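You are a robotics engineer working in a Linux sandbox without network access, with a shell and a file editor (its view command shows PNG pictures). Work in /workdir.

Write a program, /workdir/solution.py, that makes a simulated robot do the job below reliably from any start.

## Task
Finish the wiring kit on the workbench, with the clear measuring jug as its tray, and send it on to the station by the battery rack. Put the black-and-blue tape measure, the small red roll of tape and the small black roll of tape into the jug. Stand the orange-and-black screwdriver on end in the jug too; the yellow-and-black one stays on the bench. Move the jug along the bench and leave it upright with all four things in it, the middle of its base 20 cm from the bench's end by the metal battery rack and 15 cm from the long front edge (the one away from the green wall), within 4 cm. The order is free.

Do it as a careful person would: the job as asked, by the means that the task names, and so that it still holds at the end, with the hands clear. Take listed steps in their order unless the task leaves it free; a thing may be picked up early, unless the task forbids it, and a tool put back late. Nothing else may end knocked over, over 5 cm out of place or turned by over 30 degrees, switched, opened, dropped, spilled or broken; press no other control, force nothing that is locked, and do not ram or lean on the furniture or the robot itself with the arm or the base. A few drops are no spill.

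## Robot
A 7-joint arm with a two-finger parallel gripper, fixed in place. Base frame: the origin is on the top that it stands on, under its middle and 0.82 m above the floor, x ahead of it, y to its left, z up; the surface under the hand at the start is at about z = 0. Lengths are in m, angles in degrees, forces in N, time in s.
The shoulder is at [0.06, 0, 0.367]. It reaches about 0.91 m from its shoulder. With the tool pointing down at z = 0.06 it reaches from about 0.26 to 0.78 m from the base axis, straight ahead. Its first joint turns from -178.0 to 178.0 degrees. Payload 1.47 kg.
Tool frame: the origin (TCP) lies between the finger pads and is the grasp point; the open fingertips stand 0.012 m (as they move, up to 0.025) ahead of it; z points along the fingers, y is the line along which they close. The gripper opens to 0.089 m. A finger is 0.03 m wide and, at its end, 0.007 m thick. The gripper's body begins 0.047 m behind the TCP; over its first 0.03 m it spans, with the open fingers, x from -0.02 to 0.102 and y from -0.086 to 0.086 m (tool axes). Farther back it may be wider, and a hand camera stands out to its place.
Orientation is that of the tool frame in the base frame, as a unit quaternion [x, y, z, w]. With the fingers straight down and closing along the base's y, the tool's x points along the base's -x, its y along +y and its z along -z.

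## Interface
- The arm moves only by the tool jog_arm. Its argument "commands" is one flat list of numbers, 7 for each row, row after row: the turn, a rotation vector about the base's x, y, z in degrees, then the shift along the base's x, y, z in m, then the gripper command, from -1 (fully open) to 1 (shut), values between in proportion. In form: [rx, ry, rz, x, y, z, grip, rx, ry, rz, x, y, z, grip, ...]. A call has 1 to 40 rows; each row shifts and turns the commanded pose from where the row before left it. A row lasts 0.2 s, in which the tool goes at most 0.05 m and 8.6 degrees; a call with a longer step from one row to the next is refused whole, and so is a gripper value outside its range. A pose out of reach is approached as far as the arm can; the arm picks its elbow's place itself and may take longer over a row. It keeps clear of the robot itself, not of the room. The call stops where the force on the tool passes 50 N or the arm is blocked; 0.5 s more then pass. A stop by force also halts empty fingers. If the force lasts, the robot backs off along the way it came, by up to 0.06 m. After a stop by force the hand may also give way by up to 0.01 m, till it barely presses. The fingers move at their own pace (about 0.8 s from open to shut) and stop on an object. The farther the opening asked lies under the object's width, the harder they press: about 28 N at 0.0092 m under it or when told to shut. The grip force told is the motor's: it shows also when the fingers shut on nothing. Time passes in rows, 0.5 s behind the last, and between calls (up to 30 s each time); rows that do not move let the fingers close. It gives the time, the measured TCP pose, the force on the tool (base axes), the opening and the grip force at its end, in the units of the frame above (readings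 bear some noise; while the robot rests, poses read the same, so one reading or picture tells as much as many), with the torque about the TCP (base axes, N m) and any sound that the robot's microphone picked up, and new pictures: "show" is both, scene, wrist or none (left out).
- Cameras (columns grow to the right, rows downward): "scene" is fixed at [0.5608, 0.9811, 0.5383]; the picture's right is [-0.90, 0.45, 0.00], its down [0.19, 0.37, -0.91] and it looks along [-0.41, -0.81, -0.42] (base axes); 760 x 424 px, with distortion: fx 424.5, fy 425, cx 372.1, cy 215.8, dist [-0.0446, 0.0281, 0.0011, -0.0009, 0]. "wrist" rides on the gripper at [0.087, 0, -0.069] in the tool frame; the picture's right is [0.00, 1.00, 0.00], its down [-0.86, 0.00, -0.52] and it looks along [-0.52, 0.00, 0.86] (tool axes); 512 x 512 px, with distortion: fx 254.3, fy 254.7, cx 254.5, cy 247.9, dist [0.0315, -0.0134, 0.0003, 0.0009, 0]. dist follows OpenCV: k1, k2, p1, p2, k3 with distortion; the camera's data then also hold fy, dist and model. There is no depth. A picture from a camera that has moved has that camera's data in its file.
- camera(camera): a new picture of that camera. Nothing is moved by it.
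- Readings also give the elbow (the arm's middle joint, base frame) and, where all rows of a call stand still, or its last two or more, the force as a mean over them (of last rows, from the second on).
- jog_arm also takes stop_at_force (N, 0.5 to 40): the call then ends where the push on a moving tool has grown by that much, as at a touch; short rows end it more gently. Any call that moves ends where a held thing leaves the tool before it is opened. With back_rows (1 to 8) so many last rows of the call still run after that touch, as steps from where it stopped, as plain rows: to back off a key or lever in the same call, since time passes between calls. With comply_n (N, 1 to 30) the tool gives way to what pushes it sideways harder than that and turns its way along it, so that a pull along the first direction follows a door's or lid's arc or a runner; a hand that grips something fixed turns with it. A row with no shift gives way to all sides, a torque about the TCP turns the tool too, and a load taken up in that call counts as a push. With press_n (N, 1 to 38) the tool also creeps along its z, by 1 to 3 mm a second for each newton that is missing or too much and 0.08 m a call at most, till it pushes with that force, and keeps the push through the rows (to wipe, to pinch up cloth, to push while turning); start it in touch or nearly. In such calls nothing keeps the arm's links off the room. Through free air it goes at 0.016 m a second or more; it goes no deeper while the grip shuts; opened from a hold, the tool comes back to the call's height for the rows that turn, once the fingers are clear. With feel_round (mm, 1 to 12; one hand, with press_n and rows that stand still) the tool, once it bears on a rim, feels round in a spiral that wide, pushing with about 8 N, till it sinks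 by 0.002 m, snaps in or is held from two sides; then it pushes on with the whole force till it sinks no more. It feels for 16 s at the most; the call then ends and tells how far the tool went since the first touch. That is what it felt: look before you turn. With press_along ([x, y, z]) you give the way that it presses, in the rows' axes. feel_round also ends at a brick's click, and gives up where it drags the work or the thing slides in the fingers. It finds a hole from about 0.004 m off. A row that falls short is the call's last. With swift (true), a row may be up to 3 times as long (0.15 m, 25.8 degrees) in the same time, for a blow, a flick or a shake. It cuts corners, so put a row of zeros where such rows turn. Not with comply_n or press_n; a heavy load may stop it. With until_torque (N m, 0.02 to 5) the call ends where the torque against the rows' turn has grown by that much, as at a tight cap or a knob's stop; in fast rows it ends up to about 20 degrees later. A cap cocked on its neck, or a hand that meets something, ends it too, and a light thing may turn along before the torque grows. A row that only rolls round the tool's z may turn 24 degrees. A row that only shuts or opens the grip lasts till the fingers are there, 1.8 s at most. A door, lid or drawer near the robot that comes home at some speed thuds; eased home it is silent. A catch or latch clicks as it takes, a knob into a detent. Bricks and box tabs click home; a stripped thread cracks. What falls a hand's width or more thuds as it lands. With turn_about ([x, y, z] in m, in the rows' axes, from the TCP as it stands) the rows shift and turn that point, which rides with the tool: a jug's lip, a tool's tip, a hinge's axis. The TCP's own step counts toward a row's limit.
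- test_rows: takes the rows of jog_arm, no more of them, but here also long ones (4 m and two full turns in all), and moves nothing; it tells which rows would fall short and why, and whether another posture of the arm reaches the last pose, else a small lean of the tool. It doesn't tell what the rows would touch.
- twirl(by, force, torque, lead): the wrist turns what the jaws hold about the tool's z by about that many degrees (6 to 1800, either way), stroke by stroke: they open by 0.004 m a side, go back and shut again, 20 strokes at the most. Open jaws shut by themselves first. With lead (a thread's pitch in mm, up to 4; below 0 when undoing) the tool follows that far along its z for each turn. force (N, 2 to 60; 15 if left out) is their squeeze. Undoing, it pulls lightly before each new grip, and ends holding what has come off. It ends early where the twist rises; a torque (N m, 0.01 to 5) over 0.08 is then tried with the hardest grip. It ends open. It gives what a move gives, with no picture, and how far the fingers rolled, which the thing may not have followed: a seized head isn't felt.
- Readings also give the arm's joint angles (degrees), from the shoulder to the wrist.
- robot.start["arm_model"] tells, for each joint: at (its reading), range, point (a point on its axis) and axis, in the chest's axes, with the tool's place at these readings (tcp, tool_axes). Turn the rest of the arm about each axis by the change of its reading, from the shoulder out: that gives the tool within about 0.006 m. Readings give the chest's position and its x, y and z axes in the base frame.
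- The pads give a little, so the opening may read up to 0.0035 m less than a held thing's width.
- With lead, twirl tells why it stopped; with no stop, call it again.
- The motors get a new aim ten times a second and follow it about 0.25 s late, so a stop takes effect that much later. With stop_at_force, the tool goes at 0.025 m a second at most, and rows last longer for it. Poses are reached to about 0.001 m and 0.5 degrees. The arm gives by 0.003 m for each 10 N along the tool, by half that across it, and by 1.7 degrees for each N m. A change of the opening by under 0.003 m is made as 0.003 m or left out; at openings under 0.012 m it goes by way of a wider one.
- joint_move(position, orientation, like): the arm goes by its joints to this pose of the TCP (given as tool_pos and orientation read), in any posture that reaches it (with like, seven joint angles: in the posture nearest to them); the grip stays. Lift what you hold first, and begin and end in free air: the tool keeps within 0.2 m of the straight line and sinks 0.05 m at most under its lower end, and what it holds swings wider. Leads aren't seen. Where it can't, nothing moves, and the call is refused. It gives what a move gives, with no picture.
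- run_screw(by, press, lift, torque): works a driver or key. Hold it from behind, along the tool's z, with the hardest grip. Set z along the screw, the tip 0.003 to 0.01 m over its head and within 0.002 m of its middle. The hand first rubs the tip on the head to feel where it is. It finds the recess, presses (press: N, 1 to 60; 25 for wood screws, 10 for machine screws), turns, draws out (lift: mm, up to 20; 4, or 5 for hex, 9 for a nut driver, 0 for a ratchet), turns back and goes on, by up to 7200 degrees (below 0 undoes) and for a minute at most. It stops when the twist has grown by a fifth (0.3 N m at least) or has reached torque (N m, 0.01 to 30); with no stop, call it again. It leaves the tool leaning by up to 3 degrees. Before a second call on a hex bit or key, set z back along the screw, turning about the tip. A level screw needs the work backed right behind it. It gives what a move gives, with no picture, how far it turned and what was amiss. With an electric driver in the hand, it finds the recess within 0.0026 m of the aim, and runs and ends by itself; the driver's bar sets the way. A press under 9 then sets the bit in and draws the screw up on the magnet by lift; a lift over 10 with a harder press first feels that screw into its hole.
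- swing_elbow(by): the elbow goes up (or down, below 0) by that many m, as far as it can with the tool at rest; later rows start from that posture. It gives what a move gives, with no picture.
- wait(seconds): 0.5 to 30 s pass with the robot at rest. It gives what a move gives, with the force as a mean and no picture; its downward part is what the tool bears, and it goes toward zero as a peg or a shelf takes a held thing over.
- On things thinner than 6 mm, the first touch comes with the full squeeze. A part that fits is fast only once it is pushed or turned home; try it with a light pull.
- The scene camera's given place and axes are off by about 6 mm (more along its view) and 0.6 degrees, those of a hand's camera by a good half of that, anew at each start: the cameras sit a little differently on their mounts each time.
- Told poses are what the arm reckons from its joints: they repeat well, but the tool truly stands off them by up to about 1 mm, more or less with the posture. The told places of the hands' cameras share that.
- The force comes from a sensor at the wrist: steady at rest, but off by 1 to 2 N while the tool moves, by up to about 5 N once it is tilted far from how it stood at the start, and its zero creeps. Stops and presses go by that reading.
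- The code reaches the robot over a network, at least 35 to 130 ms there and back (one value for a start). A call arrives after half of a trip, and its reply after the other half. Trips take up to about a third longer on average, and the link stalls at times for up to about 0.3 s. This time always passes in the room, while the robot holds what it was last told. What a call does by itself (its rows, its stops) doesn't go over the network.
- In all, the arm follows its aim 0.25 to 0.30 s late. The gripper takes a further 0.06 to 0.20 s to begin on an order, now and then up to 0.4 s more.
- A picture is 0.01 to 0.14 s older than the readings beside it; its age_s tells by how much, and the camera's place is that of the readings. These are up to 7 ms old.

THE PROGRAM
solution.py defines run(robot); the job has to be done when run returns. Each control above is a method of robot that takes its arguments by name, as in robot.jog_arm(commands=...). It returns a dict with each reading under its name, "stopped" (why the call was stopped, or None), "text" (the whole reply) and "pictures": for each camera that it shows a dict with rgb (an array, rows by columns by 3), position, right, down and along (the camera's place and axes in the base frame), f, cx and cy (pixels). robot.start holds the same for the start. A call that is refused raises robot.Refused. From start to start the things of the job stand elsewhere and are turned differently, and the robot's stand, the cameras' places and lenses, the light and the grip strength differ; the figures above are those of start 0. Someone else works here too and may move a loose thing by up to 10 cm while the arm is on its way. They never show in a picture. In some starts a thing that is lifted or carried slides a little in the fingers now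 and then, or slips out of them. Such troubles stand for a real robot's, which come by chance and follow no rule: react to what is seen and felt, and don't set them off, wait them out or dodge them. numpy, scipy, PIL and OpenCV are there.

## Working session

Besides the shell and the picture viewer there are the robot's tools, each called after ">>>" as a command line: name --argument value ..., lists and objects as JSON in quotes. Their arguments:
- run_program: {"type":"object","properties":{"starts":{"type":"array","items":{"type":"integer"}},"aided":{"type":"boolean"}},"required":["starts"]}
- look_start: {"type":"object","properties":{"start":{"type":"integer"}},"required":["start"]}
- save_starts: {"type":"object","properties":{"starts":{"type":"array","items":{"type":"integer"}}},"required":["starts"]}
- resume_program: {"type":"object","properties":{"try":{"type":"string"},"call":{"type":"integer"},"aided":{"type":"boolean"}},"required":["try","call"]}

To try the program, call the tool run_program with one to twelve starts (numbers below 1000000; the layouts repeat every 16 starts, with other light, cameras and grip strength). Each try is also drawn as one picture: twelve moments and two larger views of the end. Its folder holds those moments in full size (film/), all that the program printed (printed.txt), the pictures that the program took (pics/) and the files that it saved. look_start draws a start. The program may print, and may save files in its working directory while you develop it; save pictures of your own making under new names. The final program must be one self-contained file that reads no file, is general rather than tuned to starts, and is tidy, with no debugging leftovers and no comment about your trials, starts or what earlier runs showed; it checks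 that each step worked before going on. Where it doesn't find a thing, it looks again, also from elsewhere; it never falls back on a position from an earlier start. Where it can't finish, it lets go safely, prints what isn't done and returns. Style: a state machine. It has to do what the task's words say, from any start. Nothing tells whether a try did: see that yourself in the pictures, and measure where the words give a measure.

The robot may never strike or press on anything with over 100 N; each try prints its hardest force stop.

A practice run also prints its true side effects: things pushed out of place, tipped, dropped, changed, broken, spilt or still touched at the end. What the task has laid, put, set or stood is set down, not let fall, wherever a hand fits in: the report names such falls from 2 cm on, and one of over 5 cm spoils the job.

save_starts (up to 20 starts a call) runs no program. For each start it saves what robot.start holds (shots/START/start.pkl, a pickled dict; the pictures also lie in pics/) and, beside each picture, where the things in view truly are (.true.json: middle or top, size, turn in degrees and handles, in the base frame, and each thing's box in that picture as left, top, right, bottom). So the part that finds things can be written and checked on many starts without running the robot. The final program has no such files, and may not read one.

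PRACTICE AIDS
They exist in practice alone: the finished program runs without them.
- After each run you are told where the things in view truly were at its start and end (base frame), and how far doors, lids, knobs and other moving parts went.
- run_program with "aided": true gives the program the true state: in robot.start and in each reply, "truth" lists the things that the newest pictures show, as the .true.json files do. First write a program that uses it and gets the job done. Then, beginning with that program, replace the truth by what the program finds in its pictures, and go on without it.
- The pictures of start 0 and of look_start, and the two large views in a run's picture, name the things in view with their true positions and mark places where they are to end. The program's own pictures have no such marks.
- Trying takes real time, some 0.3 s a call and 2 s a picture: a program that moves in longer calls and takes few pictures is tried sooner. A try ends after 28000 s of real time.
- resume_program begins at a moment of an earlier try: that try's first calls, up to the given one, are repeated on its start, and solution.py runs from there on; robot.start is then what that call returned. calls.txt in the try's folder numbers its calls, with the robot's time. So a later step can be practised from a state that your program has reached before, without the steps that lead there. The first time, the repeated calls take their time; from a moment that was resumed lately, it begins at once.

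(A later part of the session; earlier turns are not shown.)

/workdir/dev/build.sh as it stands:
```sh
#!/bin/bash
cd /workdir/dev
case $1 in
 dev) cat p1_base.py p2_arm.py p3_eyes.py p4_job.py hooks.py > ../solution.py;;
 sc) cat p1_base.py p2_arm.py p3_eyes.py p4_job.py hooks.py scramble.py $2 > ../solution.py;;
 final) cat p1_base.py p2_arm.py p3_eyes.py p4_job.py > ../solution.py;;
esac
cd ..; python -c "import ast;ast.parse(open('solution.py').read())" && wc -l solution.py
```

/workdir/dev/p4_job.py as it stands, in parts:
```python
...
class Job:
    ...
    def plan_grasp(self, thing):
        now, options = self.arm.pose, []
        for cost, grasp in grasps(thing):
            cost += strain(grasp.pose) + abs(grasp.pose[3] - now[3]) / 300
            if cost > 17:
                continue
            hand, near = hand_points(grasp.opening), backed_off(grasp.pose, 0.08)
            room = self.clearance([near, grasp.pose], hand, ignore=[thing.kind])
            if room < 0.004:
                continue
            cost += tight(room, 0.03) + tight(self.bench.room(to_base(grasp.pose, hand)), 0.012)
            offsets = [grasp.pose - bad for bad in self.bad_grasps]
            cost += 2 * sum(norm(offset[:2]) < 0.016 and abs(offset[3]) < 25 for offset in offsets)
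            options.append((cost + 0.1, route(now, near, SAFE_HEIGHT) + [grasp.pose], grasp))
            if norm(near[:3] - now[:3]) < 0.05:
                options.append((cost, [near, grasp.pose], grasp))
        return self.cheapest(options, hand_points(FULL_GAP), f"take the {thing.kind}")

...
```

>>> resume_program --try "021_start223" --call 115

```text
start 223: the program ran to its end; ended at 202 s after 13 calls; force stops 0; side effects: none; picture: runs/022_start223/film.png
truly, at the start (base frame, m): tape measure middle [0.284, 0.529, 0.033], turned -26.0 degrees; measuring jug middle [0.278, 0.082, 0.073], turned -120.0 degrees; insulating tape middle [0.223, 0.329, 0.01], turned 63.0 degrees; insulating tape middle [0.382, 0.458, 0.01], turned -31.0 degrees; cross screwdriver middle [0.235, -0.255, 0.015], turned 70.0 degrees
truly, at the end (base frame, m): tape measure middle [0.273, 0.617, 0.075], turned -112.0 degrees; measuring jug middle [0.262, 0.624, 0.073], turned 150.0 degrees; insulating tape middle [0.272, 0.614, 0.032], turned -21.0 degrees; insulating tape middle [0.272, 0.614, 0.013], turned -127.0 degrees; cross screwdriver middle [0.179, -0.232, 0.012], turned 60.0 degrees; workbench top [0.0, -0.13, 0.0], turned 90.0 degrees; multimeter dial middle [0.065, -0.315, 0.041], turned to 0.0 degrees (shut -50.0, open 50.0); wing nut of the left red link clamp middle [0.152, -0.22, 0.008], turned to -0.0 degrees (shut 0.0, open 180.0); left red link clamp middle [0.135, -0.191, 0.007], turned 90.0 degrees; wing nut of the left black link clamp middle [0.082, -0.22, 0.008], turned to 0.0 degrees (shut 0.0, open 180.0); multimeter middle [0.034, -0.315, 0.017], turned 90.0 degrees; left black link clamp middle [0.065, -0.191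, 0.007], turned 90.0 degrees; flat screwdriver middle [0.41, -0.2, 0.015], turned 90.0 degrees; black post cover middle [-0.202, -0.338, 0.188], turned 1.0 degrees
truly, parts that move: wing nut of the black inverter clamp turns from 0 (shut) to 180 (open) degrees: 0 at the start, 0 to 0 on the way, 0 at the end; wing nut of the right red link clamp turns from 0 (shut) to 180 (open) degrees: -0 at the start, -0 to -0 on the way, -0 at the end; multimeter dial turns from -50 (shut) to 50 (open) degrees: 0 at the start, 0 to 0 on the way, 0 at the end; wing nut of the left red link clamp turns from 0 (shut) to 180 (open) degrees: 0 at the start, 0 to 0 on the way, -0 at the end; wing nut of the left black link clamp turns from 0 (shut) to 180 (open) degrees: 0 at the start, 0 to 0 on the way, 0 at the end; right bench drawer slides from 0 (shut) to 360 (open) mm: 0 at the start, 0 to 0 on the way, 0 at the end; middle bench drawer slides from 0 (shut) to 360 (open) mm: 0 at the start, 0 to 0 on the way, 0 at the end; wing nut of the right black link clamp turns from 0 (shut) to 180 (open) degrees: -0 at the start, -0 to -0 on the way, -0 at the end
Thing(kind='screwdriver', xy=array([ 0.174, -0.227]), yaw=np.float64(62.55746438602382), flat=True, score=np.float64(0.8181397015821739))
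4.2 0.6 -0.0022 False 0.058 [   0.142   -0.288    0.028 -117.443   -3.       0.   ]
4.2 0.3 -0.0036 False 0.058 [   0.142   -0.29     0.03  -117.443  -10.       0.   ]
4.4 1.1 -0.0012 False 0.046 [   0.142   -0.29     0.03  -117.443  -10.       0.   ]
4.5 1.4 -0.0001 False 0.046 [   0.145   -0.283    0.03  -117.443  -10.       0.   ]
4.6 1.5 -0.0006 False 0.046 [   0.138   -0.297    0.03  -117.443  -10.       0.   ]
4.7 1.4 -0.0012 False 0.046 [   0.142   -0.288    0.028 -117.443   -3.       0.   ]
8.2 4.5 -0.0027 True 0.054 [   0.155   -0.264    0.031 -117.443  -15.       0.   ]
8.4 4.8 -0.0023 True 0.054 [   0.157   -0.261    0.028 -117.443    0.       0.   ]
8.9 5.3 -0.0023 True 0.054 [   0.152   -0.269    0.032 -117.443  -30.       0.   ]
9.0 6.0 0.0000 True 0.046 [   0.143   -0.287    0.031 -117.443  -15.       0.   ]
9.2 5.5 -0.0026 True 0.054 [  0.158  -0.257   0.031  62.557 -15.      0.   ]
9.2 5.2 -0.0040 True 0.058 [   0.143   -0.287    0.031 -117.443  -15.       0.   ]
```

```bash
cd /workdir; sed -i 's/cost += 2 \* sum(norm(offset\[:2\]) < 0.016/cost += 4 * sum(norm(offset[:2]) < 0.016/' dev/p4_job.py; dev/build.sh final; diff solution.py dev/final_v2.py; cp solution.py dev/final_v3.py
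```

```text
1405 solution.py
1027c1027
<             cost += 4 * sum(norm(offset[:2]) < 0.016 and abs(offset[3]) < 25 for offset in offsets)
---
>             cost += 2 * sum(norm(offset[:2]) < 0.016 and abs(offset[3]) < 25 for offset in offsets)
```

>>> run_program --starts '[320,337,354,371,388,405,422,439,456,473,490,507]'

```text
start 320: the program ran to its end; ended at 228 s after 148 calls; force stops 0; side effects: none; picture: runs/023_start320/film.png
truly, at the start (base frame, m): tape measure middle [0.232, 0.523, 0.033], turned 99.0 degrees; measuring jug middle [0.28, 0.095, 0.073], turned 67.0 degrees; insulating tape middle [0.383, 0.363, 0.01], turned -119.0 degrees; insulating tape middle [0.371, 0.484, 0.01], turned 168.0 degrees; cross screwdriver middle [0.3, -0.299, 0.015], turned -89.0 degrees; workbench top [0.0, -0.13, 0.0], turned 90.0 degrees
truly, at the end (base frame, m): tape measure middle [0.282, 0.614, 0.075], turned 71.0 degrees; measuring jug middle [0.29, 0.625, 0.073], turned 38.0 degrees; insulating tape middle [0.28, 0.617, 0.032], turned -151.0 degrees; insulating tape middle [0.279, 0.616, 0.013], turned 146.0 degrees; cross screwdriver middle [0.301, 0.586, 0.101], turned 42.0 degrees; workbench top [0.0, -0.13, 0.0], turned 90.0 degrees; black inverter clamp middle [0.11, 0.429, 0.007], turned 90.0 degrees; wing nut of the black inverter clamp middle [0.127, 0.4, 0.008], turned to 0.0 degrees (shut 0.0, open 180.0); wing nut of the right red link clamp middle [0.118, 0.341, 0.008], turned to -0.0 degrees (shut 0.0, open 180.0); spanner middle [0.094, 0.735, 0.004], turned 155.0 degrees; right red link clamp middle [0.135, 0.311, 0.007], turned -90.0 degrees
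truly, parts that move: wing nut of the black inverter clamp turns from 0 (shut) to 180 (open) degrees: 0 at the start, 0 to 0 on the way, 0 at the end; wing nut of the right red link clamp turns from 0 (shut) to 180 (open) degrees: -0 at the start, -0 to -0 on the way, -0 at the end; wing nut of the right black link clamp turns from 0 (shut) to 180 (open) degrees: -0 at the start, -0 to -0 on the way, -0 at the end; multimeter dial turns from -50 (shut) to 50 (open) degrees: 0 at the start, 0 to 0 on the way, 0 at the end; wing nut of the left red link clamp turns from 0 (shut) to 180 (open) degrees: 0 at the start, 0 to 0 on the way, 0 at the end; wing nut of the left black link clamp turns from 0 (shut) to 180 (open) degrees: 0 at the start, 0 to 0 on the way, 0 at the end; right bench drawer slides from 0 (shut) to 360 (open) mm: 0 at the start, 0 to 0 on the way, 0 at the end; middle bench drawer slides from 0 (shut) to 360 (open) mm: 0 at the start, 0 to 0 on the way, 0 at the end
Setback: the black roll isn't between the fingers
Done: the jug stands at its place with all four things in it.

start 337: the program ran to its end; ended at 210 s after 126 calls; force stops 0; side effects: none; picture: runs/023_start337/film.png
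truly, at the start (base frame, m): tape measure middle [0.183, 0.501, 0.033], turned -169.0 degrees; measuring jug middle [0.269, 0.07, 0.073], turned -16.0 degrees; insulating tape middle [0.263, 0.321, 0.01], turned 4.0 degrees; insulating tape middle [0.27, 0.591, 0.01], turned -146.0 degrees; cross screwdriver middle [0.245, -0.314, 0.015], turned 1.0 degrees; workbench top [0.0, -0.13, 0.0], turned 90.0 degrees
truly, at the end (base frame, m): tape measure middle [0.275, 0.628, 0.075], turned -82.0 degrees; measuring jug middle [0.282, 0.635, 0.073], turned 64.0 degrees; insulating tape middle [0.276, 0.629, 0.032], turned 86.0 degrees; insulating tape middle [0.275, 0.627, 0.013], turned -59.0 degrees; cross screwdriver middle [0.294, 0.597, 0.098], turned 60.0 degrees; workbench top [0.0, -0.13, 0.0], turned 90.0 degrees; black inverter clamp middle [0.11, 0.429, 0.007], turned 90.0 degrees; wing nut of the black inverter clamp middle [0.127, 0.4, 0.008], turned to 0.0 degrees (shut 0.0, open 180.0); spanner middle [0.094, 0.735, 0.004], turned 155.0 degrees; wing nut of the right red link clamp middle [0.118, 0.341, 0.008], turned to -0.0 degrees (shut 0.0, open 180.0); right red link clamp middle [0.135, 0.311, 0.007], turned -90.0 degrees
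truly, parts that move: wing nut of the black inverter clamp turns from 0 (shut) to 180 (open) degrees: 0 at the start, 0 to 0 on the way, 0 at the end; wing nut of the right red link clamp turns from 0 (shut) to 180 (open) degrees: -0 at the start, -0 to -0 on the way, -0 at the end; wing nut of the right black link clamp turns from 0 (shut) to 180 (open) degrees: -0 at the start, -0 to -0 on the way, -0 at the end; multimeter dial turns from -50 (shut) to 50 (open) degrees: 0 at the start, 0 to 0 on the way, 0 at the end; wing nut of the left red link clamp turns from 0 (shut) to 180 (open) degrees: 0 at the start, 0 to 0 on the way, 0 at the end; wing nut of the left black link clamp turns from 0 (shut) to 180 (open) degrees: 0 at the start, 0 to 0 on the way, 0 at the end; right bench drawer slides from 0 (shut) to 360 (open) mm: 0 at the start, 0 to 0 on the way, 0 at the end; middle bench drawer slides from 0 (shut) to 360 (open) mm: 0 at the start, 0 to 0 on the way, 0 at the end
Done: the jug stands at its place with all four things in it.

start 354: the program ran to its end; ended at 197 s after 127 calls; force stops 0; side effects: none; picture: runs/023_start354/film.png
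truly, at the start (base frame, m): tape measure middle [0.275, 0.245, 0.033], turned -76.0 degrees; measuring jug middle [0.317, 0.074, 0.073], turned 92.0 degrees; insulating tape middle [0.37, 0.399, 0.01], turned 139.0 degrees; insulating tape middle [0.277, 0.511, 0.01], turned 91.0 degrees; cross screwdriver middle [0.206, -0.2, 0.015], turned 90.0 degrees; workbench top [0.0, -0.13, 0.0], turned 90.0 degrees; wing nut of the black inverter clamp middle [0.127, 0.4, 0.008], turned to 0.0 degrees (shut 0.0, open 180.0); wing nut of the right red link clamp middle [0.118, 0.341, 0.008], turned to -0.0 degrees (shut 0.0, open 180.0); black inverter clamp middle [0.11, 0.429, 0.007], turned 90.0 degrees; right red link clamp middle [0.135, 0.311, 0.007], turned -90.0 degrees; wing nut of the right black link clamp middle [0.048, 0.341, 0.008], turned to -0.0 degrees (shut 0.0, open 180.0); right black link clamp middle [0.065, 0.311, 0.007], turned -90.0 degrees; red post cover middle [-0.204, 0.299, 0.188], turned 0.0 degrees
truly, at the end (base frame, m): tape measure middle [0.278, 0.608, 0.075], turned -116.0 degrees; measuring jug middle [0.28, 0.626, 0.073], turned 57.0 degrees; insulating tape middle [0.279, 0.611, 0.032], turned 101.0 degrees; insulating tape middle [0.279, 0.612, 0.013], turned 54.0 degrees; cross screwdriver middle [0.244, 0.602, 0.099], turned 70.0 degrees; workbench top [0.0, -0.13, 0.0], turned 90.0 degrees; black inverter clamp middle [0.11, 0.429, 0.007], turned 90.0 degrees; wing nut of the black inverter clamp middle [0.127, 0.4, 0.008], turned to 0.0 degrees (shut 0.0, open 180.0); wing nut of the right red link clamp middle [0.118, 0.341, 0.008], turned to -0.0 degrees (shut 0.0, open 180.0); spanner middle [0.094, 0.735, 0.004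], turned 155.0 degrees; right red link clamp middle [0.135, 0.311, 0.007], turned -90.0 degrees
truly, parts that move: wing nut of the black inverter clamp turns from 0 (shut) to 180 (open) degrees: 0 at the start, 0 to 0 on the way, 0 at the end; wing nut of the right red link clamp turns from 0 (shut) to 180 (open) degrees: -0 at the start, -0 to -0 on the way, -0 at the end; wing nut of the right black link clamp turns from 0 (shut) to 180 (open) degrees: -0 at the start, -0 to -0 on the way, -0 at the end; multimeter dial turns from -50 (shut) to 50 (open) degrees: 0 at the start, 0 to 0 on the way, 0 at the end; wing nut of the left red link clamp turns from 0 (shut) to 180 (open) degrees: 0 at the start, 0 to 0 on the way, 0 at the end; wing nut of the left black link clamp turns from 0 (shut) to 180 (open) degrees: 0 at the start, 0 to 0 on the way, 0 at the end; right bench drawer slides from 0 (shut) to 360 (open) mm: 0 at the start, 0 to 0 on the way, 0 at the end; middle bench drawer slides from 0 (shut) to 360 (open) mm: 0 at the start, 0 to 0 on the way, 0 at the end
Setback: the red roll isn't between the fingers
Done: the jug stands at its place with all four things in it.

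start 371: the program ran to its end; ended at 201 s after 131 calls; force stops 0; side effects: none; picture: runs/023_start371/film.png
truly, at the start (base frame, m): tape measure middle [0.337, 0.754, 0.033], turned -84.0 degrees; measuring jug middle [0.352, 0.059, 0.073], turned -179.0 degrees; insulating tape middle [0.356, 0.248, 0.01], turned -10.0 degrees; insulating tape middle [0.377, 0.59, 0.01], turned 143.0 degrees; cross screwdriver middle [0.224, -0.309, 0.015], turned 94.0 degrees; workbench top [0.0, -0.13, 0.0], turned 90.0 degrees
truly, at the end (base frame, m): tape measure middle [0.273, 0.606, 0.075], turned -116.0 degrees; measuring jug middle [0.262, 0.623, 0.073], turned 149.0 degrees; insulating tape middle [0.274, 0.609, 0.032], turned -36.0 degrees; insulating tape middle [0.276, 0.611, 0.013], turned 100.0 degrees; cross screwdriver middle [0.296, 0.587, 0.1], turned 50.0 degrees; workbench top [0.0, -0.13, 0.0], turned 90.0 degrees; black inverter clamp middle [0.11, 0.429, 0.007], turned 90.0 degrees; wing nut of the black inverter clamp middle [0.127, 0.4, 0.008], turned to 0.0 degrees (shut 0.0, open 180.0); wing nut of the right red link clamp middle [0.118, 0.341, 0.008], turned to -0.0 degrees (shut 0.0, open 180.0); spanner middle [0.094, 0.735, 0.004], turned 155.0 degrees; right red link clamp middle [0.135, 0.311, 0.007], turned -90.0 degrees
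truly, parts that move: wing nut of the black inverter clamp turns from 0 (shut) to 180 (open) degrees: 0 at the start, 0 to 0 on the way, 0 at the end; wing nut of the right red link clamp turns from 0 (shut) to 180 (open) degrees: -0 at the start, -0 to -0 on the way, -0 at the end; wing nut of the right black link clamp turns from 0 (shut) to 180 (open) degrees: -0 at the start, -0 to -0 on the way, -0 at the end; multimeter dial turns from -50 (shut) to 50 (open) degrees: 0 at the start, 0 to 0 on the way, 0 at the end; wing nut of the left red link clamp turns from 0 (shut) to 180 (open) degrees: 0 at the start, 0 to 0 on the way, 0 at the end; wing nut of the left black link clamp turns from 0 (shut) to 180 (open) degrees: 0 at the start, 0 to 0 on the way, 0 at the end; right bench drawer slides from 0 (shut) to 360 (open) mm: 0 at the start, 0 to 0 on the way, 0 at the end; middle bench drawer slides from 0 (shut) to 360 (open) mm: 0 at the start, 0 to 0 on the way, 0 at the end
Setback: the arm was stopped: stopped in row 6: the held thing left the tool; the commanded pose is now the measured one
Done: the jug stands at its place with all four things in it.

start 388: the program ran to its end; ended at 218 s after 139 calls; force stops 0; side effects: none; picture: runs/023_start388/film.png
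truly, at the start (base frame, m): tape measure middle [0.244, 0.36, 0.033], turned 23.0 degrees; measuring jug middle [0.255, 0.108, 0.073], turned 85.0 degrees; insulating tape middle [0.388, 0.143, 0.01], turned 43.0 degrees; insulating tape middle [0.295, 0.483, 0.01], turned 107.0 degrees; cross screwdriver middle [0.267, -0.396, 0.015], turned -10.0 degrees; workbench top [0.0, -0.13, 0.0], turned 90.0 degrees; red post cover middle [-0.204, 0.299, 0.188], turned 0.0 degrees; black inverter clamp middle [0.11, 0.429, 0.007], turned 90.0 degrees; wing nut of the black inverter clamp middle [0.127, 0.4, 0.008], turned to 0.0 degrees (shut 0.0, open 180.0); wing nut of the right black link clamp middle [0.048, 0.341, 0.008], turned to -0.0 degrees (shut 0.0, open 180.0); wing nut of the right red link clamp middle [0.118, 0.341, 0.008], turned to -0.0 degrees (shut 0.0, open 180.0); right black link clamp middle [0.065, 0.311, 0.007], turned -90.0 degrees; right red link clamp middle [0.135, 0.311, 0.007], turned -90.0 degrees; red inverter lead middle [-0.116, 0.413, 0.007]; red meter probe middle [-0.029, 0.239, 0.008], turned 144.0 degrees; black inverter lead middle [-0.042, 0.611, 0.006]
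truly, at the end (base frame, m): tape measure middle [0.266, 0.621, 0.075], turned -95.0 degrees; measuring jug middle [0.285, 0.607, 0.073], turned -30.0 degrees; insulating tape middle [0.266, 0.618, 0.032], turned -75.0 degrees; insulating tape middle [0.268, 0.616, 0.013], turned -12.0 degrees; cross screwdriver middle [0.286, 0.586, 0.098], turned 54.0 degrees; workbench top [0.0, -0.13, 0.0], turned 90.0 degrees; black inverter clamp middle [0.11, 0.429, 0.007], turned 90.0 degrees; wing nut of the black inverter clamp middle [0.127, 0.4, 0.008], turned to 0.0 degrees (shut 0.0, open 180.0); wing nut of the right red link clamp middle [0.118, 0.341, 0.008], turned to -0.0 degrees (shut 0.0, open 180.0); spanner middle [0.094, 0.735, 0.004], turned 155.0 degrees; right red link clamp middle [0.135, 0.311, 0.007], turned -90.0 degrees
truly, parts that move: wing nut of the black inverter clamp turns from 0 (shut) to 180 (open) degrees: 0 at the start, 0 to 0 on the way, 0 at the end; wing nut of the right black link clamp turns from 0 (shut) to 180 (open) degrees: -0 at the start, -0 to -0 on the way, -0 at the end; wing nut of the right red link clamp turns from 0 (shut) to 180 (open) degrees: -0 at the start, -0 to -0 on the way, -0 at the end; multimeter dial turns from -50 (shut) to 50 (open) degrees: 0 at the start, 0 to 0 on the way, 0 at the end; wing nut of the left red link clamp turns from 0 (shut) to 180 (open) degrees: 0 at the start, 0 to 0 on the way, 0 at the end; wing nut of the left black link clamp turns from 0 (shut) to 180 (open) degrees: 0 at the start, 0 to 0 on the way, 0 at the end; right bench drawer slides from 0 (shut) to 360 (open) mm: 0 at the start, 0 to 0 on the way, 0 at the end; middle bench drawer slides from 0 (shut) to 360 (open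) mm: 0 at the start, 0 to 0 on the way, 0 at the end
Setback: the arm was stopped: stopped in row 4: the held thing left the tool; the commanded pose is now the measured one
Done: the jug stands at its place with all four things in it.

start 405: the program ran to its end; ended at 186 s after 111 calls; force stops 0; side effects: none; picture: runs/023_start405/film.png
truly, at the start (base frame, m): tape measure middle [0.327, 0.336, 0.033], turned 139.0 degrees; measuring jug middle [0.354, 0.036, 0.073], turned -90.0 degrees; insulating tape middle [0.401, 0.216, 0.01], turned -87.0 degrees; insulating tape middle [0.255, 0.542, 0.01], turned -14.0 degrees; cross screwdriver middle [0.325, -0.377, 0.015], turned 178.0 degrees
truly, at the end (base frame, m): tape measure middle [0.273, 0.616, 0.075], turned 63.0 degrees; measuring jug middle [0.262, 0.608, 0.073], turned -149.0 degrees; insulating tape middle [0.275, 0.613, 0.032], turned -145.0 degrees; insulating tape middle [0.275, 0.614, 0.013], turned -74.0 degrees; cross screwdriver middle [0.238, 0.611, 0.1], turned 88.0 degrees; black inverter clamp middle [0.11, 0.429, 0.007], turned 90.0 degrees; wing nut of the black inverter clamp middle [0.127, 0.4, 0.008], turned to 0.0 degrees (shut 0.0, open 180.0); wing nut of the right red link clamp middle [0.118, 0.341, 0.008], turned to -0.0 degrees (shut 0.0, open 180.0); spanner middle [0.094, 0.735, 0.004], turned 155.0 degrees; right red link clamp middle [0.135, 0.311, 0.007], turned -90.0 degrees
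truly, parts that move: wing nut of the black inverter clamp turns from 0 (shut) to 180 (open) degrees: 0 at the start, 0 to 0 on the way, 0 at the end; wing nut of the right red link clamp turns from 0 (shut) to 180 (open) degrees: -0 at the start, -0 to -0 on the way, -0 at the end; wing nut of the right black link clamp turns from 0 (shut) to 180 (open) degrees: -0 at the start, -0 to -0 on the way, -0 at the end; multimeter dial turns from -50 (shut) to 50 (open) degrees: 0 at the start, 0 to 0 on the way, 0 at the end; wing nut of the left red link clamp turns from 0 (shut) to 180 (open) degrees: 0 at the start, 0 to 0 on the way, 0 at the end; wing nut of the left black link clamp turns from 0 (shut) to 180 (open) degrees: 0 at the start, 0 to 0 on the way, 0 at the end; right bench drawer slides from 0 (shut) to 360 (open) mm: 0 at the start, 0 to 0 on the way, 0 at the end; middle bench drawer slides from 0 (shut) to 360 (open) mm: 0 at the start, 0 to 0 on the way, 0 at the end
Done: the jug stands at its place with all four things in it.

start 422: the program ran to its end; ended at 211 s after 131 calls; force stops 0; side effects: none; picture: runs/023_start422/film.png
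truly, at the start (base frame, m): tape measure middle [0.31, 0.399, 0.033], turned -65.0 degrees; measuring jug middle [0.24, 0.101, 0.073], turned 18.0 degrees; insulating tape middle [0.286, 0.259, 0.01], turned 165.0 degrees; insulating tape middle [0.176, 0.619, 0.01], turned 78.0 degrees; cross screwdriver middle [0.201, -0.136, 0.015], turned -98.0 degrees
truly, at the end (base frame, m): tape measure middle [0.223, 0.613, 0.075], turned -104.0 degrees; measuring jug middle [0.23, 0.628, 0.073], turned 56.0 degrees; insulating tape middle [0.224, 0.62, 0.032], turned -155.0 degrees; insulating tape middle [0.224, 0.62, 0.013], turned 115.0 degrees; cross screwdriver middle [0.192, 0.587, 0.1], turned 101.0 degrees; black inverter clamp middle [0.06, 0.429, 0.007], turned 90.0 degrees; wing nut of the black inverter clamp middle [0.077, 0.399, 0.008], turned to 0.0 degrees (shut 0.0, open 180.0); spanner middle [0.044, 0.735, 0.004], turned 155.0 degrees; wing nut of the right red link clamp middle [0.068, 0.341, 0.008], turned to -0.0 degrees (shut 0.0, open 180.0); right red link clamp middle [0.085, 0.311, 0.007], turned -90.0 degrees
truly, parts that move: wing nut of the right red link clamp turns from 0 (shut) to 180 (open) degrees: -0 at the start, -0 to -0 on the way, -0 at the end; wing nut of the black inverter clamp turns from 0 (shut) to 180 (open) degrees: 0 at the start, 0 to 0 on the way, 0 at the end; wing nut of the right black link clamp turns from 0 (shut) to 180 (open) degrees: -0 at the start, -0 to -0 on the way, -0 at the end; wing nut of the left red link clamp turns from 0 (shut) to 180 (open) degrees: 0 at the start, 0 to 0 on the way, 0 at the end; multimeter dial turns from -50 (shut) to 50 (open) degrees: 0 at the start, 0 to 0 on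 the way, 0 at the end; wing nut of the left black link clamp turns from 0 (shut) to 180 (open) degrees: 0 at the start, 0 to 0 on the way, 0 at the end; right bench drawer slides from 0 (shut) to 360 (open) mm: 0 at the start, 0 to 0 on the way, 0 at the end; middle bench drawer slides from 0 (shut) to 360 (open) mm: 0 at the start, 0 to 0 on the way, 0 at the end
Done: the jug stands at its place with all four things in it.

start 439: the program ran to its end; ended at 181 s after 128 calls; force stops 0; side effects: none; picture: runs/023_start439/film.png
truly, at the start (base frame, m): tape measure middle [0.23, 0.382, 0.033], turned -97.0 degrees; measuring jug middle [0.35, 0.058, 0.073], turned -170.0 degrees; insulating tape middle [0.307, 0.293, 0.01], turned 173.0 degrees; insulating tape middle [0.392, 0.542, 0.01], turned -23.0 degrees; cross screwdriver middle [0.249, -0.196, 0.015], turned 133.0 degrees; workbench top [0.0, -0.18, 0.0], turned 90.0 degrees
truly, at the end (base frame, m): tape measure middle [0.271, 0.557, 0.075], turned -101.0 degrees; measuring jug middle [0.26, 0.562, 0.073], turned -170.0 degrees; insulating tape middle [0.276, 0.561, 0.032], turned 179.0 degrees; insulating tape middle [0.273, 0.56, 0.013], turned -20.0 degrees; cross screwdriver middle [0.24, 0.557, 0.099], turned 90.0 degrees; workbench top [0.0, -0.18, 0.0], turned 90.0 degrees; black inverter clamp middle [0.11, 0.379, 0.007], turned 90.0 degrees; wing nut of the black inverter clamp middle [0.127, 0.35, 0.008], turned to 0.0 degrees (shut 0.0, open 180.0); wing nut of the right red link clamp middle [0.118, 0.291, 0.008], turned to -0.0 degrees (shut 0.0, open 180.0); spanner middle [0.094, 0.685, 0.004], turned 155.0 degrees; right red link clamp middle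 [0.135, 0.261, 0.007], turned -90.0 degrees
truly, parts that move: wing nut of the black inverter clamp turns from 0 (shut) to 180 (open) degrees: 0 at the start, 0 to 0 on the way, 0 at the end; wing nut of the right red link clamp turns from 0 (shut) to 180 (open) degrees: -0 at the start, -0 to -0 on the way, -0 at the end; wing nut of the right black link clamp turns from 0 (shut) to 180 (open) degrees: -0 at the start, -0 to -0 on the way, -0 at the end; wing nut of the left red link clamp turns from 0 (shut) to 180 (open) degrees: 0 at the start, 0 to 0 on the way, 0 at the end; multimeter dial turns from -50 (shut) to 50 (open) degrees: 0 at the start, 0 to 0 on the way, 0 at the end; wing nut of the left black link clamp turns from 0 (shut) to 180 (open) degrees: 0 at the start, 0 to 0 on the way, 0 at the end; right bench drawer slides from 0 (shut) to 360 (open) mm: 0 at the start, 0 to 0 on the way, 0 at the end; middle bench drawer slides from 0 (shut) to 360 (open) mm: 0 at the start, 0 to 0 on the way, 0 at the end
Done: the jug stands at its place with all four things in it.

start 456: the program ran to its end; ended at 188 s after 121 calls; force stops 0; side effects: none; picture: runs/023_start456/film.png
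truly, at the start (base frame, m): tape measure middle [0.226, 0.552, 0.033], turned 0.0 degrees; measuring jug middle [0.35, 0.068, 0.073], turned 91.0 degrees; insulating tape middle [0.202, 0.387, 0.01], turned -125.0 degrees; insulating tape middle [0.294, 0.237, 0.01], turned 114.0 degrees; cross screwdriver middle [0.292, -0.299, 0.015], turned -177.0 degrees; workbench top [0.0, -0.18, 0.0], turned 90.0 degrees; flat screwdriver middle [0.35, -0.155, 0.015], turned 90.0 degrees
truly, at the end (base frame, m): tape measure middle [0.276, 0.571, 0.075], turned 57.0 degrees; measuring jug middle [0.263, 0.578, 0.073], turned 150.0 degrees; insulating tape middle [0.274, 0.573, 0.032], turned -65.0 degrees; insulating tape middle [0.274, 0.573, 0.013], turned 175.0 degrees; cross screwdriver middle [0.29, 0.542, 0.1], turned 55.0 degrees; workbench top [0.0, -0.18, 0.0], turned 90.0 degrees; black inverter clamp middle [0.11, 0.379, 0.007], turned 90.0 degrees; wing nut of the black inverter clamp middle [0.127, 0.35, 0.008], turned to 0.0 degrees (shut 0.0, open 180.0); spanner middle [0.094, 0.685, 0.004], turned 155.0 degrees; wing nut of the right red link clamp middle [0.118, 0.291, 0.008], turned to -0.0 degrees (shut 0.0, open 180.0); right red link clamp middle [0.135, 0.261, 0.007], turned -90.0 degrees
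truly, parts that move: wing nut of the black inverter clamp turns from 0 (shut) to 180 (open) degrees: 0 at the start, 0 to 0 on the way, 0 at the end; wing nut of the right red link clamp turns from 0 (shut) to 180 (open) degrees: -0 at the start, -0 to -0 on the way, -0 at the end; wing nut of the right black link clamp turns from 0 (shut) to 180 (open) degrees: -0 at the start, -0 to -0 on the way, -0 at the end; wing nut of the left red link clamp turns from 0 (shut) to 180 (open) degrees: 0 at the start, 0 to 0 on the way, 0 at the end; multimeter dial turns from -50 (shut) to 50 (open) degrees: 0 at the start, 0 to 0 on the way, 0 at the end; wing nut of the left black link clamp turns from 0 (shut) to 180 (open) degrees: 0 at the start, 0 to 0 on the way, 0 at the end; right bench drawer slides from 0 (shut) to 360 (open) mm: 0 at the start, 0 to 0 on the way, 0 at the end; middle bench drawer slides from 0 (shut) to 360 (open) mm: 0 at the start, 0 to 0 on the way, 0 at the end
Done: the jug stands at its place with all four things in it.

start 473: the program ran to its end; ended at 202 s after 136 calls; force stops 0; side effects: none; picture: runs/023_start473/film.png
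truly, at the start (base frame, m): tape measure middle [0.354, 0.354, 0.033], turned 69.0 degrees; measuring jug middle [0.257, 0.087, 0.073], turned -122.0 degrees; insulating tape middle [0.25, 0.267, 0.01], turned 130.0 degrees; insulating tape middle [0.347, 0.483, 0.01], turned -10.0 degrees; cross screwdriver middle [0.328, -0.393, 0.015], turned 9.0 degrees
truly, at the end (base frame, m): tape measure middle [0.283, 0.614, 0.075], turned 72.0 degrees; measuring jug middle [0.27, 0.607, 0.073], turned -110.0 degrees; insulating tape middle [0.282, 0.619, 0.032], turned 142.0 degrees; insulating tape middle [0.281, 0.619, 0.013], turned -5.0 degrees; cross screwdriver middle [0.244, 0.611, 0.098], turned 85.0 degrees; black inverter clamp middle [0.11, 0.429, 0.007], turned 90.0 degrees; wing nut of the black inverter clamp middle [0.127, 0.4, 0.008], turned to 0.0 degrees (shut 0.0, open 180.0); spanner middle [0.094, 0.735, 0.004], turned 155.0 degrees; wing nut of the right red link clamp middle [0.118, 0.341, 0.008], turned to -0.0 degrees (shut 0.0, open 180.0); right red link clamp middle [0.135, 0.311, 0.007], turned -90.0 degrees
truly, parts that move: wing nut of the black inverter clamp turns from 0 (shut) to 180 (open) degrees: 0 at the start, 0 to 0 on the way, 0 at the end; wing nut of the right red link clamp turns from 0 (shut) to 180 (open) degrees: -0 at the start, -0 to -0 on the way, -0 at the end; wing nut of the right black link clamp turns from 0 (shut) to 180 (open) degrees: -0 at the start, -0 to -0 on the way, -0 at the end; multimeter dial turns from -50 (shut) to 50 (open) degrees: 0 at the start, 0 to 0 on the way, 0 at the end; wing nut of the left red link clamp turns from 0 (shut) to 180 (open) degrees: 0 at the start, 0 to 0 on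 the way, 0 at the end; wing nut of the left black link clamp turns from 0 (shut) to 180 (open) degrees: 0 at the start, 0 to 0 on the way, 0 at the end; right bench drawer slides from 0 (shut) to 360 (open) mm: 0 at the start, 0 to 0 on the way, 0 at the end; middle bench drawer slides from 0 (shut) to 360 (open) mm: 0 at the start, 0 to 0 on the way, 0 at the end
Setback: the red roll isn't between the fingers
Done: the jug stands at its place with all four things in it.

start 490: the program ran to its end; ended at 221 s after 140 calls; force stops 0; side effects: none; picture: runs/023_start490/film.png
truly, at the start (base frame, m): tape measure middle [0.342, 0.614, 0.033], turned -126.0 degrees; measuring jug middle [0.258, 0.118, 0.073], turned 28.0 degrees; insulating tape middle [0.393, 0.45, 0.01], turned -11.0 degrees; insulating tape middle [0.175, 0.6, 0.01], turned -147.0 degrees; cross screwdriver middle [0.242, -0.219, 0.015], turned 55.0 degrees; workbench top [0.0, -0.13, 0.0], turned 90.0 degrees; red post cover middle [-0.204, 0.299, 0.188], turned 0.0 degrees; black inverter clamp middle [0.11, 0.429, 0.007], turned 90.0 degrees; wing nut of the right black link clamp middle [0.048, 0.341, 0.008], turned to -0.0 degrees (shut 0.0, open 180.0); wing nut of the black inverter clamp middle [0.127, 0.4, 0.008], turned to 0.0 degrees (shut 0.0, open 180.0); wing nut of the right red link clamp middle [0.118, 0.341, 0.008], turned to -0.0 degrees (shut 0.0, open 180.0); right black link clamp middle [0.065, 0.311, 0.007], turned -90.0 degrees; right red link clamp middle [0.135, 0.311, 0.007], turned -90.0 degrees
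truly, at the end (base frame, m): tape measure middle [0.282, 0.622, 0.075], turned -119.0 degrees; measuring jug middle [0.287, 0.635, 0.073], turned 56.0 degrees; insulating tape middle [0.284, 0.626, 0.032], turned 7.0 degrees; insulating tape middle [0.287, 0.63, 0.013], turned -126.0 degrees; cross screwdriver middle [0.301, 0.593, 0.1], turned 43.0 degrees; workbench top [0.0, -0.13, 0.0], turned 90.0 degrees; black inverter clamp middle [0.11, 0.429, 0.007], turned 90.0 degrees; wing nut of the black inverter clamp middle [0.127, 0.4, 0.008], turned to 0.0 degrees (shut 0.0, open 180.0); spanner middle [0.094, 0.735, 0.004], turned 155.0 degrees; wing nut of the right red link clamp middle [0.118, 0.341, 0.008], turned to -0.0 degrees (shut 0.0, open 180.0); right red link clamp middle [0.135, 0.311, 0.007], turned -90.0 degrees
truly, parts that move: wing nut of the right black link clamp turns from 0 (shut) to 180 (open) degrees: -0 at the start, -0 to -0 on the way, -0 at the end; wing nut of the black inverter clamp turns from 0 (shut) to 180 (open) degrees: 0 at the start, 0 to 0 on the way, 0 at the end; wing nut of the right red link clamp turns from 0 (shut) to 180 (open) degrees: -0 at the start, -0 to -0 on the way, -0 at the end; multimeter dial turns from -50 (shut) to 50 (open) degrees: 0 at the start, 0 to 0 on the way, 0 at the end; wing nut of the left red link clamp turns from 0 (shut) to 180 (open) degrees: 0 at the start, 0 to 0 on the way, 0 at the end; wing nut of the left black link clamp turns from 0 (shut) to 180 (open) degrees: 0 at the start, 0 to 0 on the way, 0 at the end; right bench drawer slides from 0 (shut) to 360 (open) mm: 0 at the start, 0 to 0 on the way, 0 at the end; middle bench drawer slides from 0 (shut) to 360 (open) mm: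 0 at the start, 0 to 0 on the way, 0 at the end
Setback: the screwdriver has shifted in the fingers
Done: the jug stands at its place with all four things in it.

start 507: the program ran to its end; ended at 194 s after 119 calls; force stops 0; side effects: none; picture: runs/023_start507/film.png
truly, at the start (base frame, m): tape measure middle [0.35, 0.473, 0.033], turned 161.0 degrees; measuring jug middle [0.27, 0.046, 0.073], turned 76.0 degrees; insulating tape middle [0.223, 0.275, 0.01], turned 85.0 degrees; insulating tape middle [0.319, 0.324, 0.01], turned -80.0 degrees; cross screwdriver middle [0.327, -0.381, 0.015], turned 21.0 degrees; workbench top [0.0, -0.13, 0.0], turned 90.0 degrees
truly, at the end (base frame, m): tape measure middle [0.278, 0.62, 0.075], turned 69.0 degrees; measuring jug middle [0.287, 0.609, 0.073], turned -30.0 degrees; insulating tape middle [0.272, 0.614, 0.032], turned -25.0 degrees; insulating tape middle [0.274, 0.61, 0.013], turned 172.0 degrees; cross screwdriver middle [0.29, 0.589, 0.1], turned 59.0 degrees; workbench top [0.0, -0.13, 0.0], turned 90.0 degrees; black inverter clamp middle [0.11, 0.429, 0.007], turned 90.0 degrees; wing nut of the black inverter clamp middle [0.127, 0.4, 0.008], turned to 0.0 degrees (shut 0.0, open 180.0); wing nut of the right red link clamp middle [0.118, 0.341, 0.008], turned to -0.0 degrees (shut 0.0, open 180.0); spanner middle [0.094, 0.735, 0.004], turned 155.0 degrees; right red link clamp middle [0.135, 0.311, 0.007], turned -90.0 degrees
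truly, parts that move: wing nut of the black inverter clamp turns from 0 (shut) to 180 (open) degrees: 0 at the start, 0 to 0 on the way, 0 at the end; wing nut of the right red link clamp turns from 0 (shut) to 180 (open) degrees: -0 at the start, -0 to -0 on the way, -0 at the end; wing nut of the right black link clamp turns from 0 (shut) to 180 (open) degrees: -0 at the start, -0 to -0 on the way, -0 at the end; multimeter dial turns from -50 (shut) to 50 (open) degrees: 0 at the start, 0 to 0 on the way, 0 at the end; wing nut of the left red link clamp turns from 0 (shut) to 180 (open) degrees: 0 at the start, 0 to 0 on the way, 0 at the end; wing nut of the left black link clamp turns from 0 (shut) to 180 (open) degrees: 0 at the start, 0 to 0 on the way, 0 at the end; right bench drawer slides from 0 (shut) to 360 (open) mm: 0 at the start, 0 to 0 on the way, 0 at the end; middle bench drawer slides from 0 (shut) to 360 (open) mm: 0 at the start, 0 to 0 on the way, 0 at the end
Done: the jug stands at its place with all four things in it.
```

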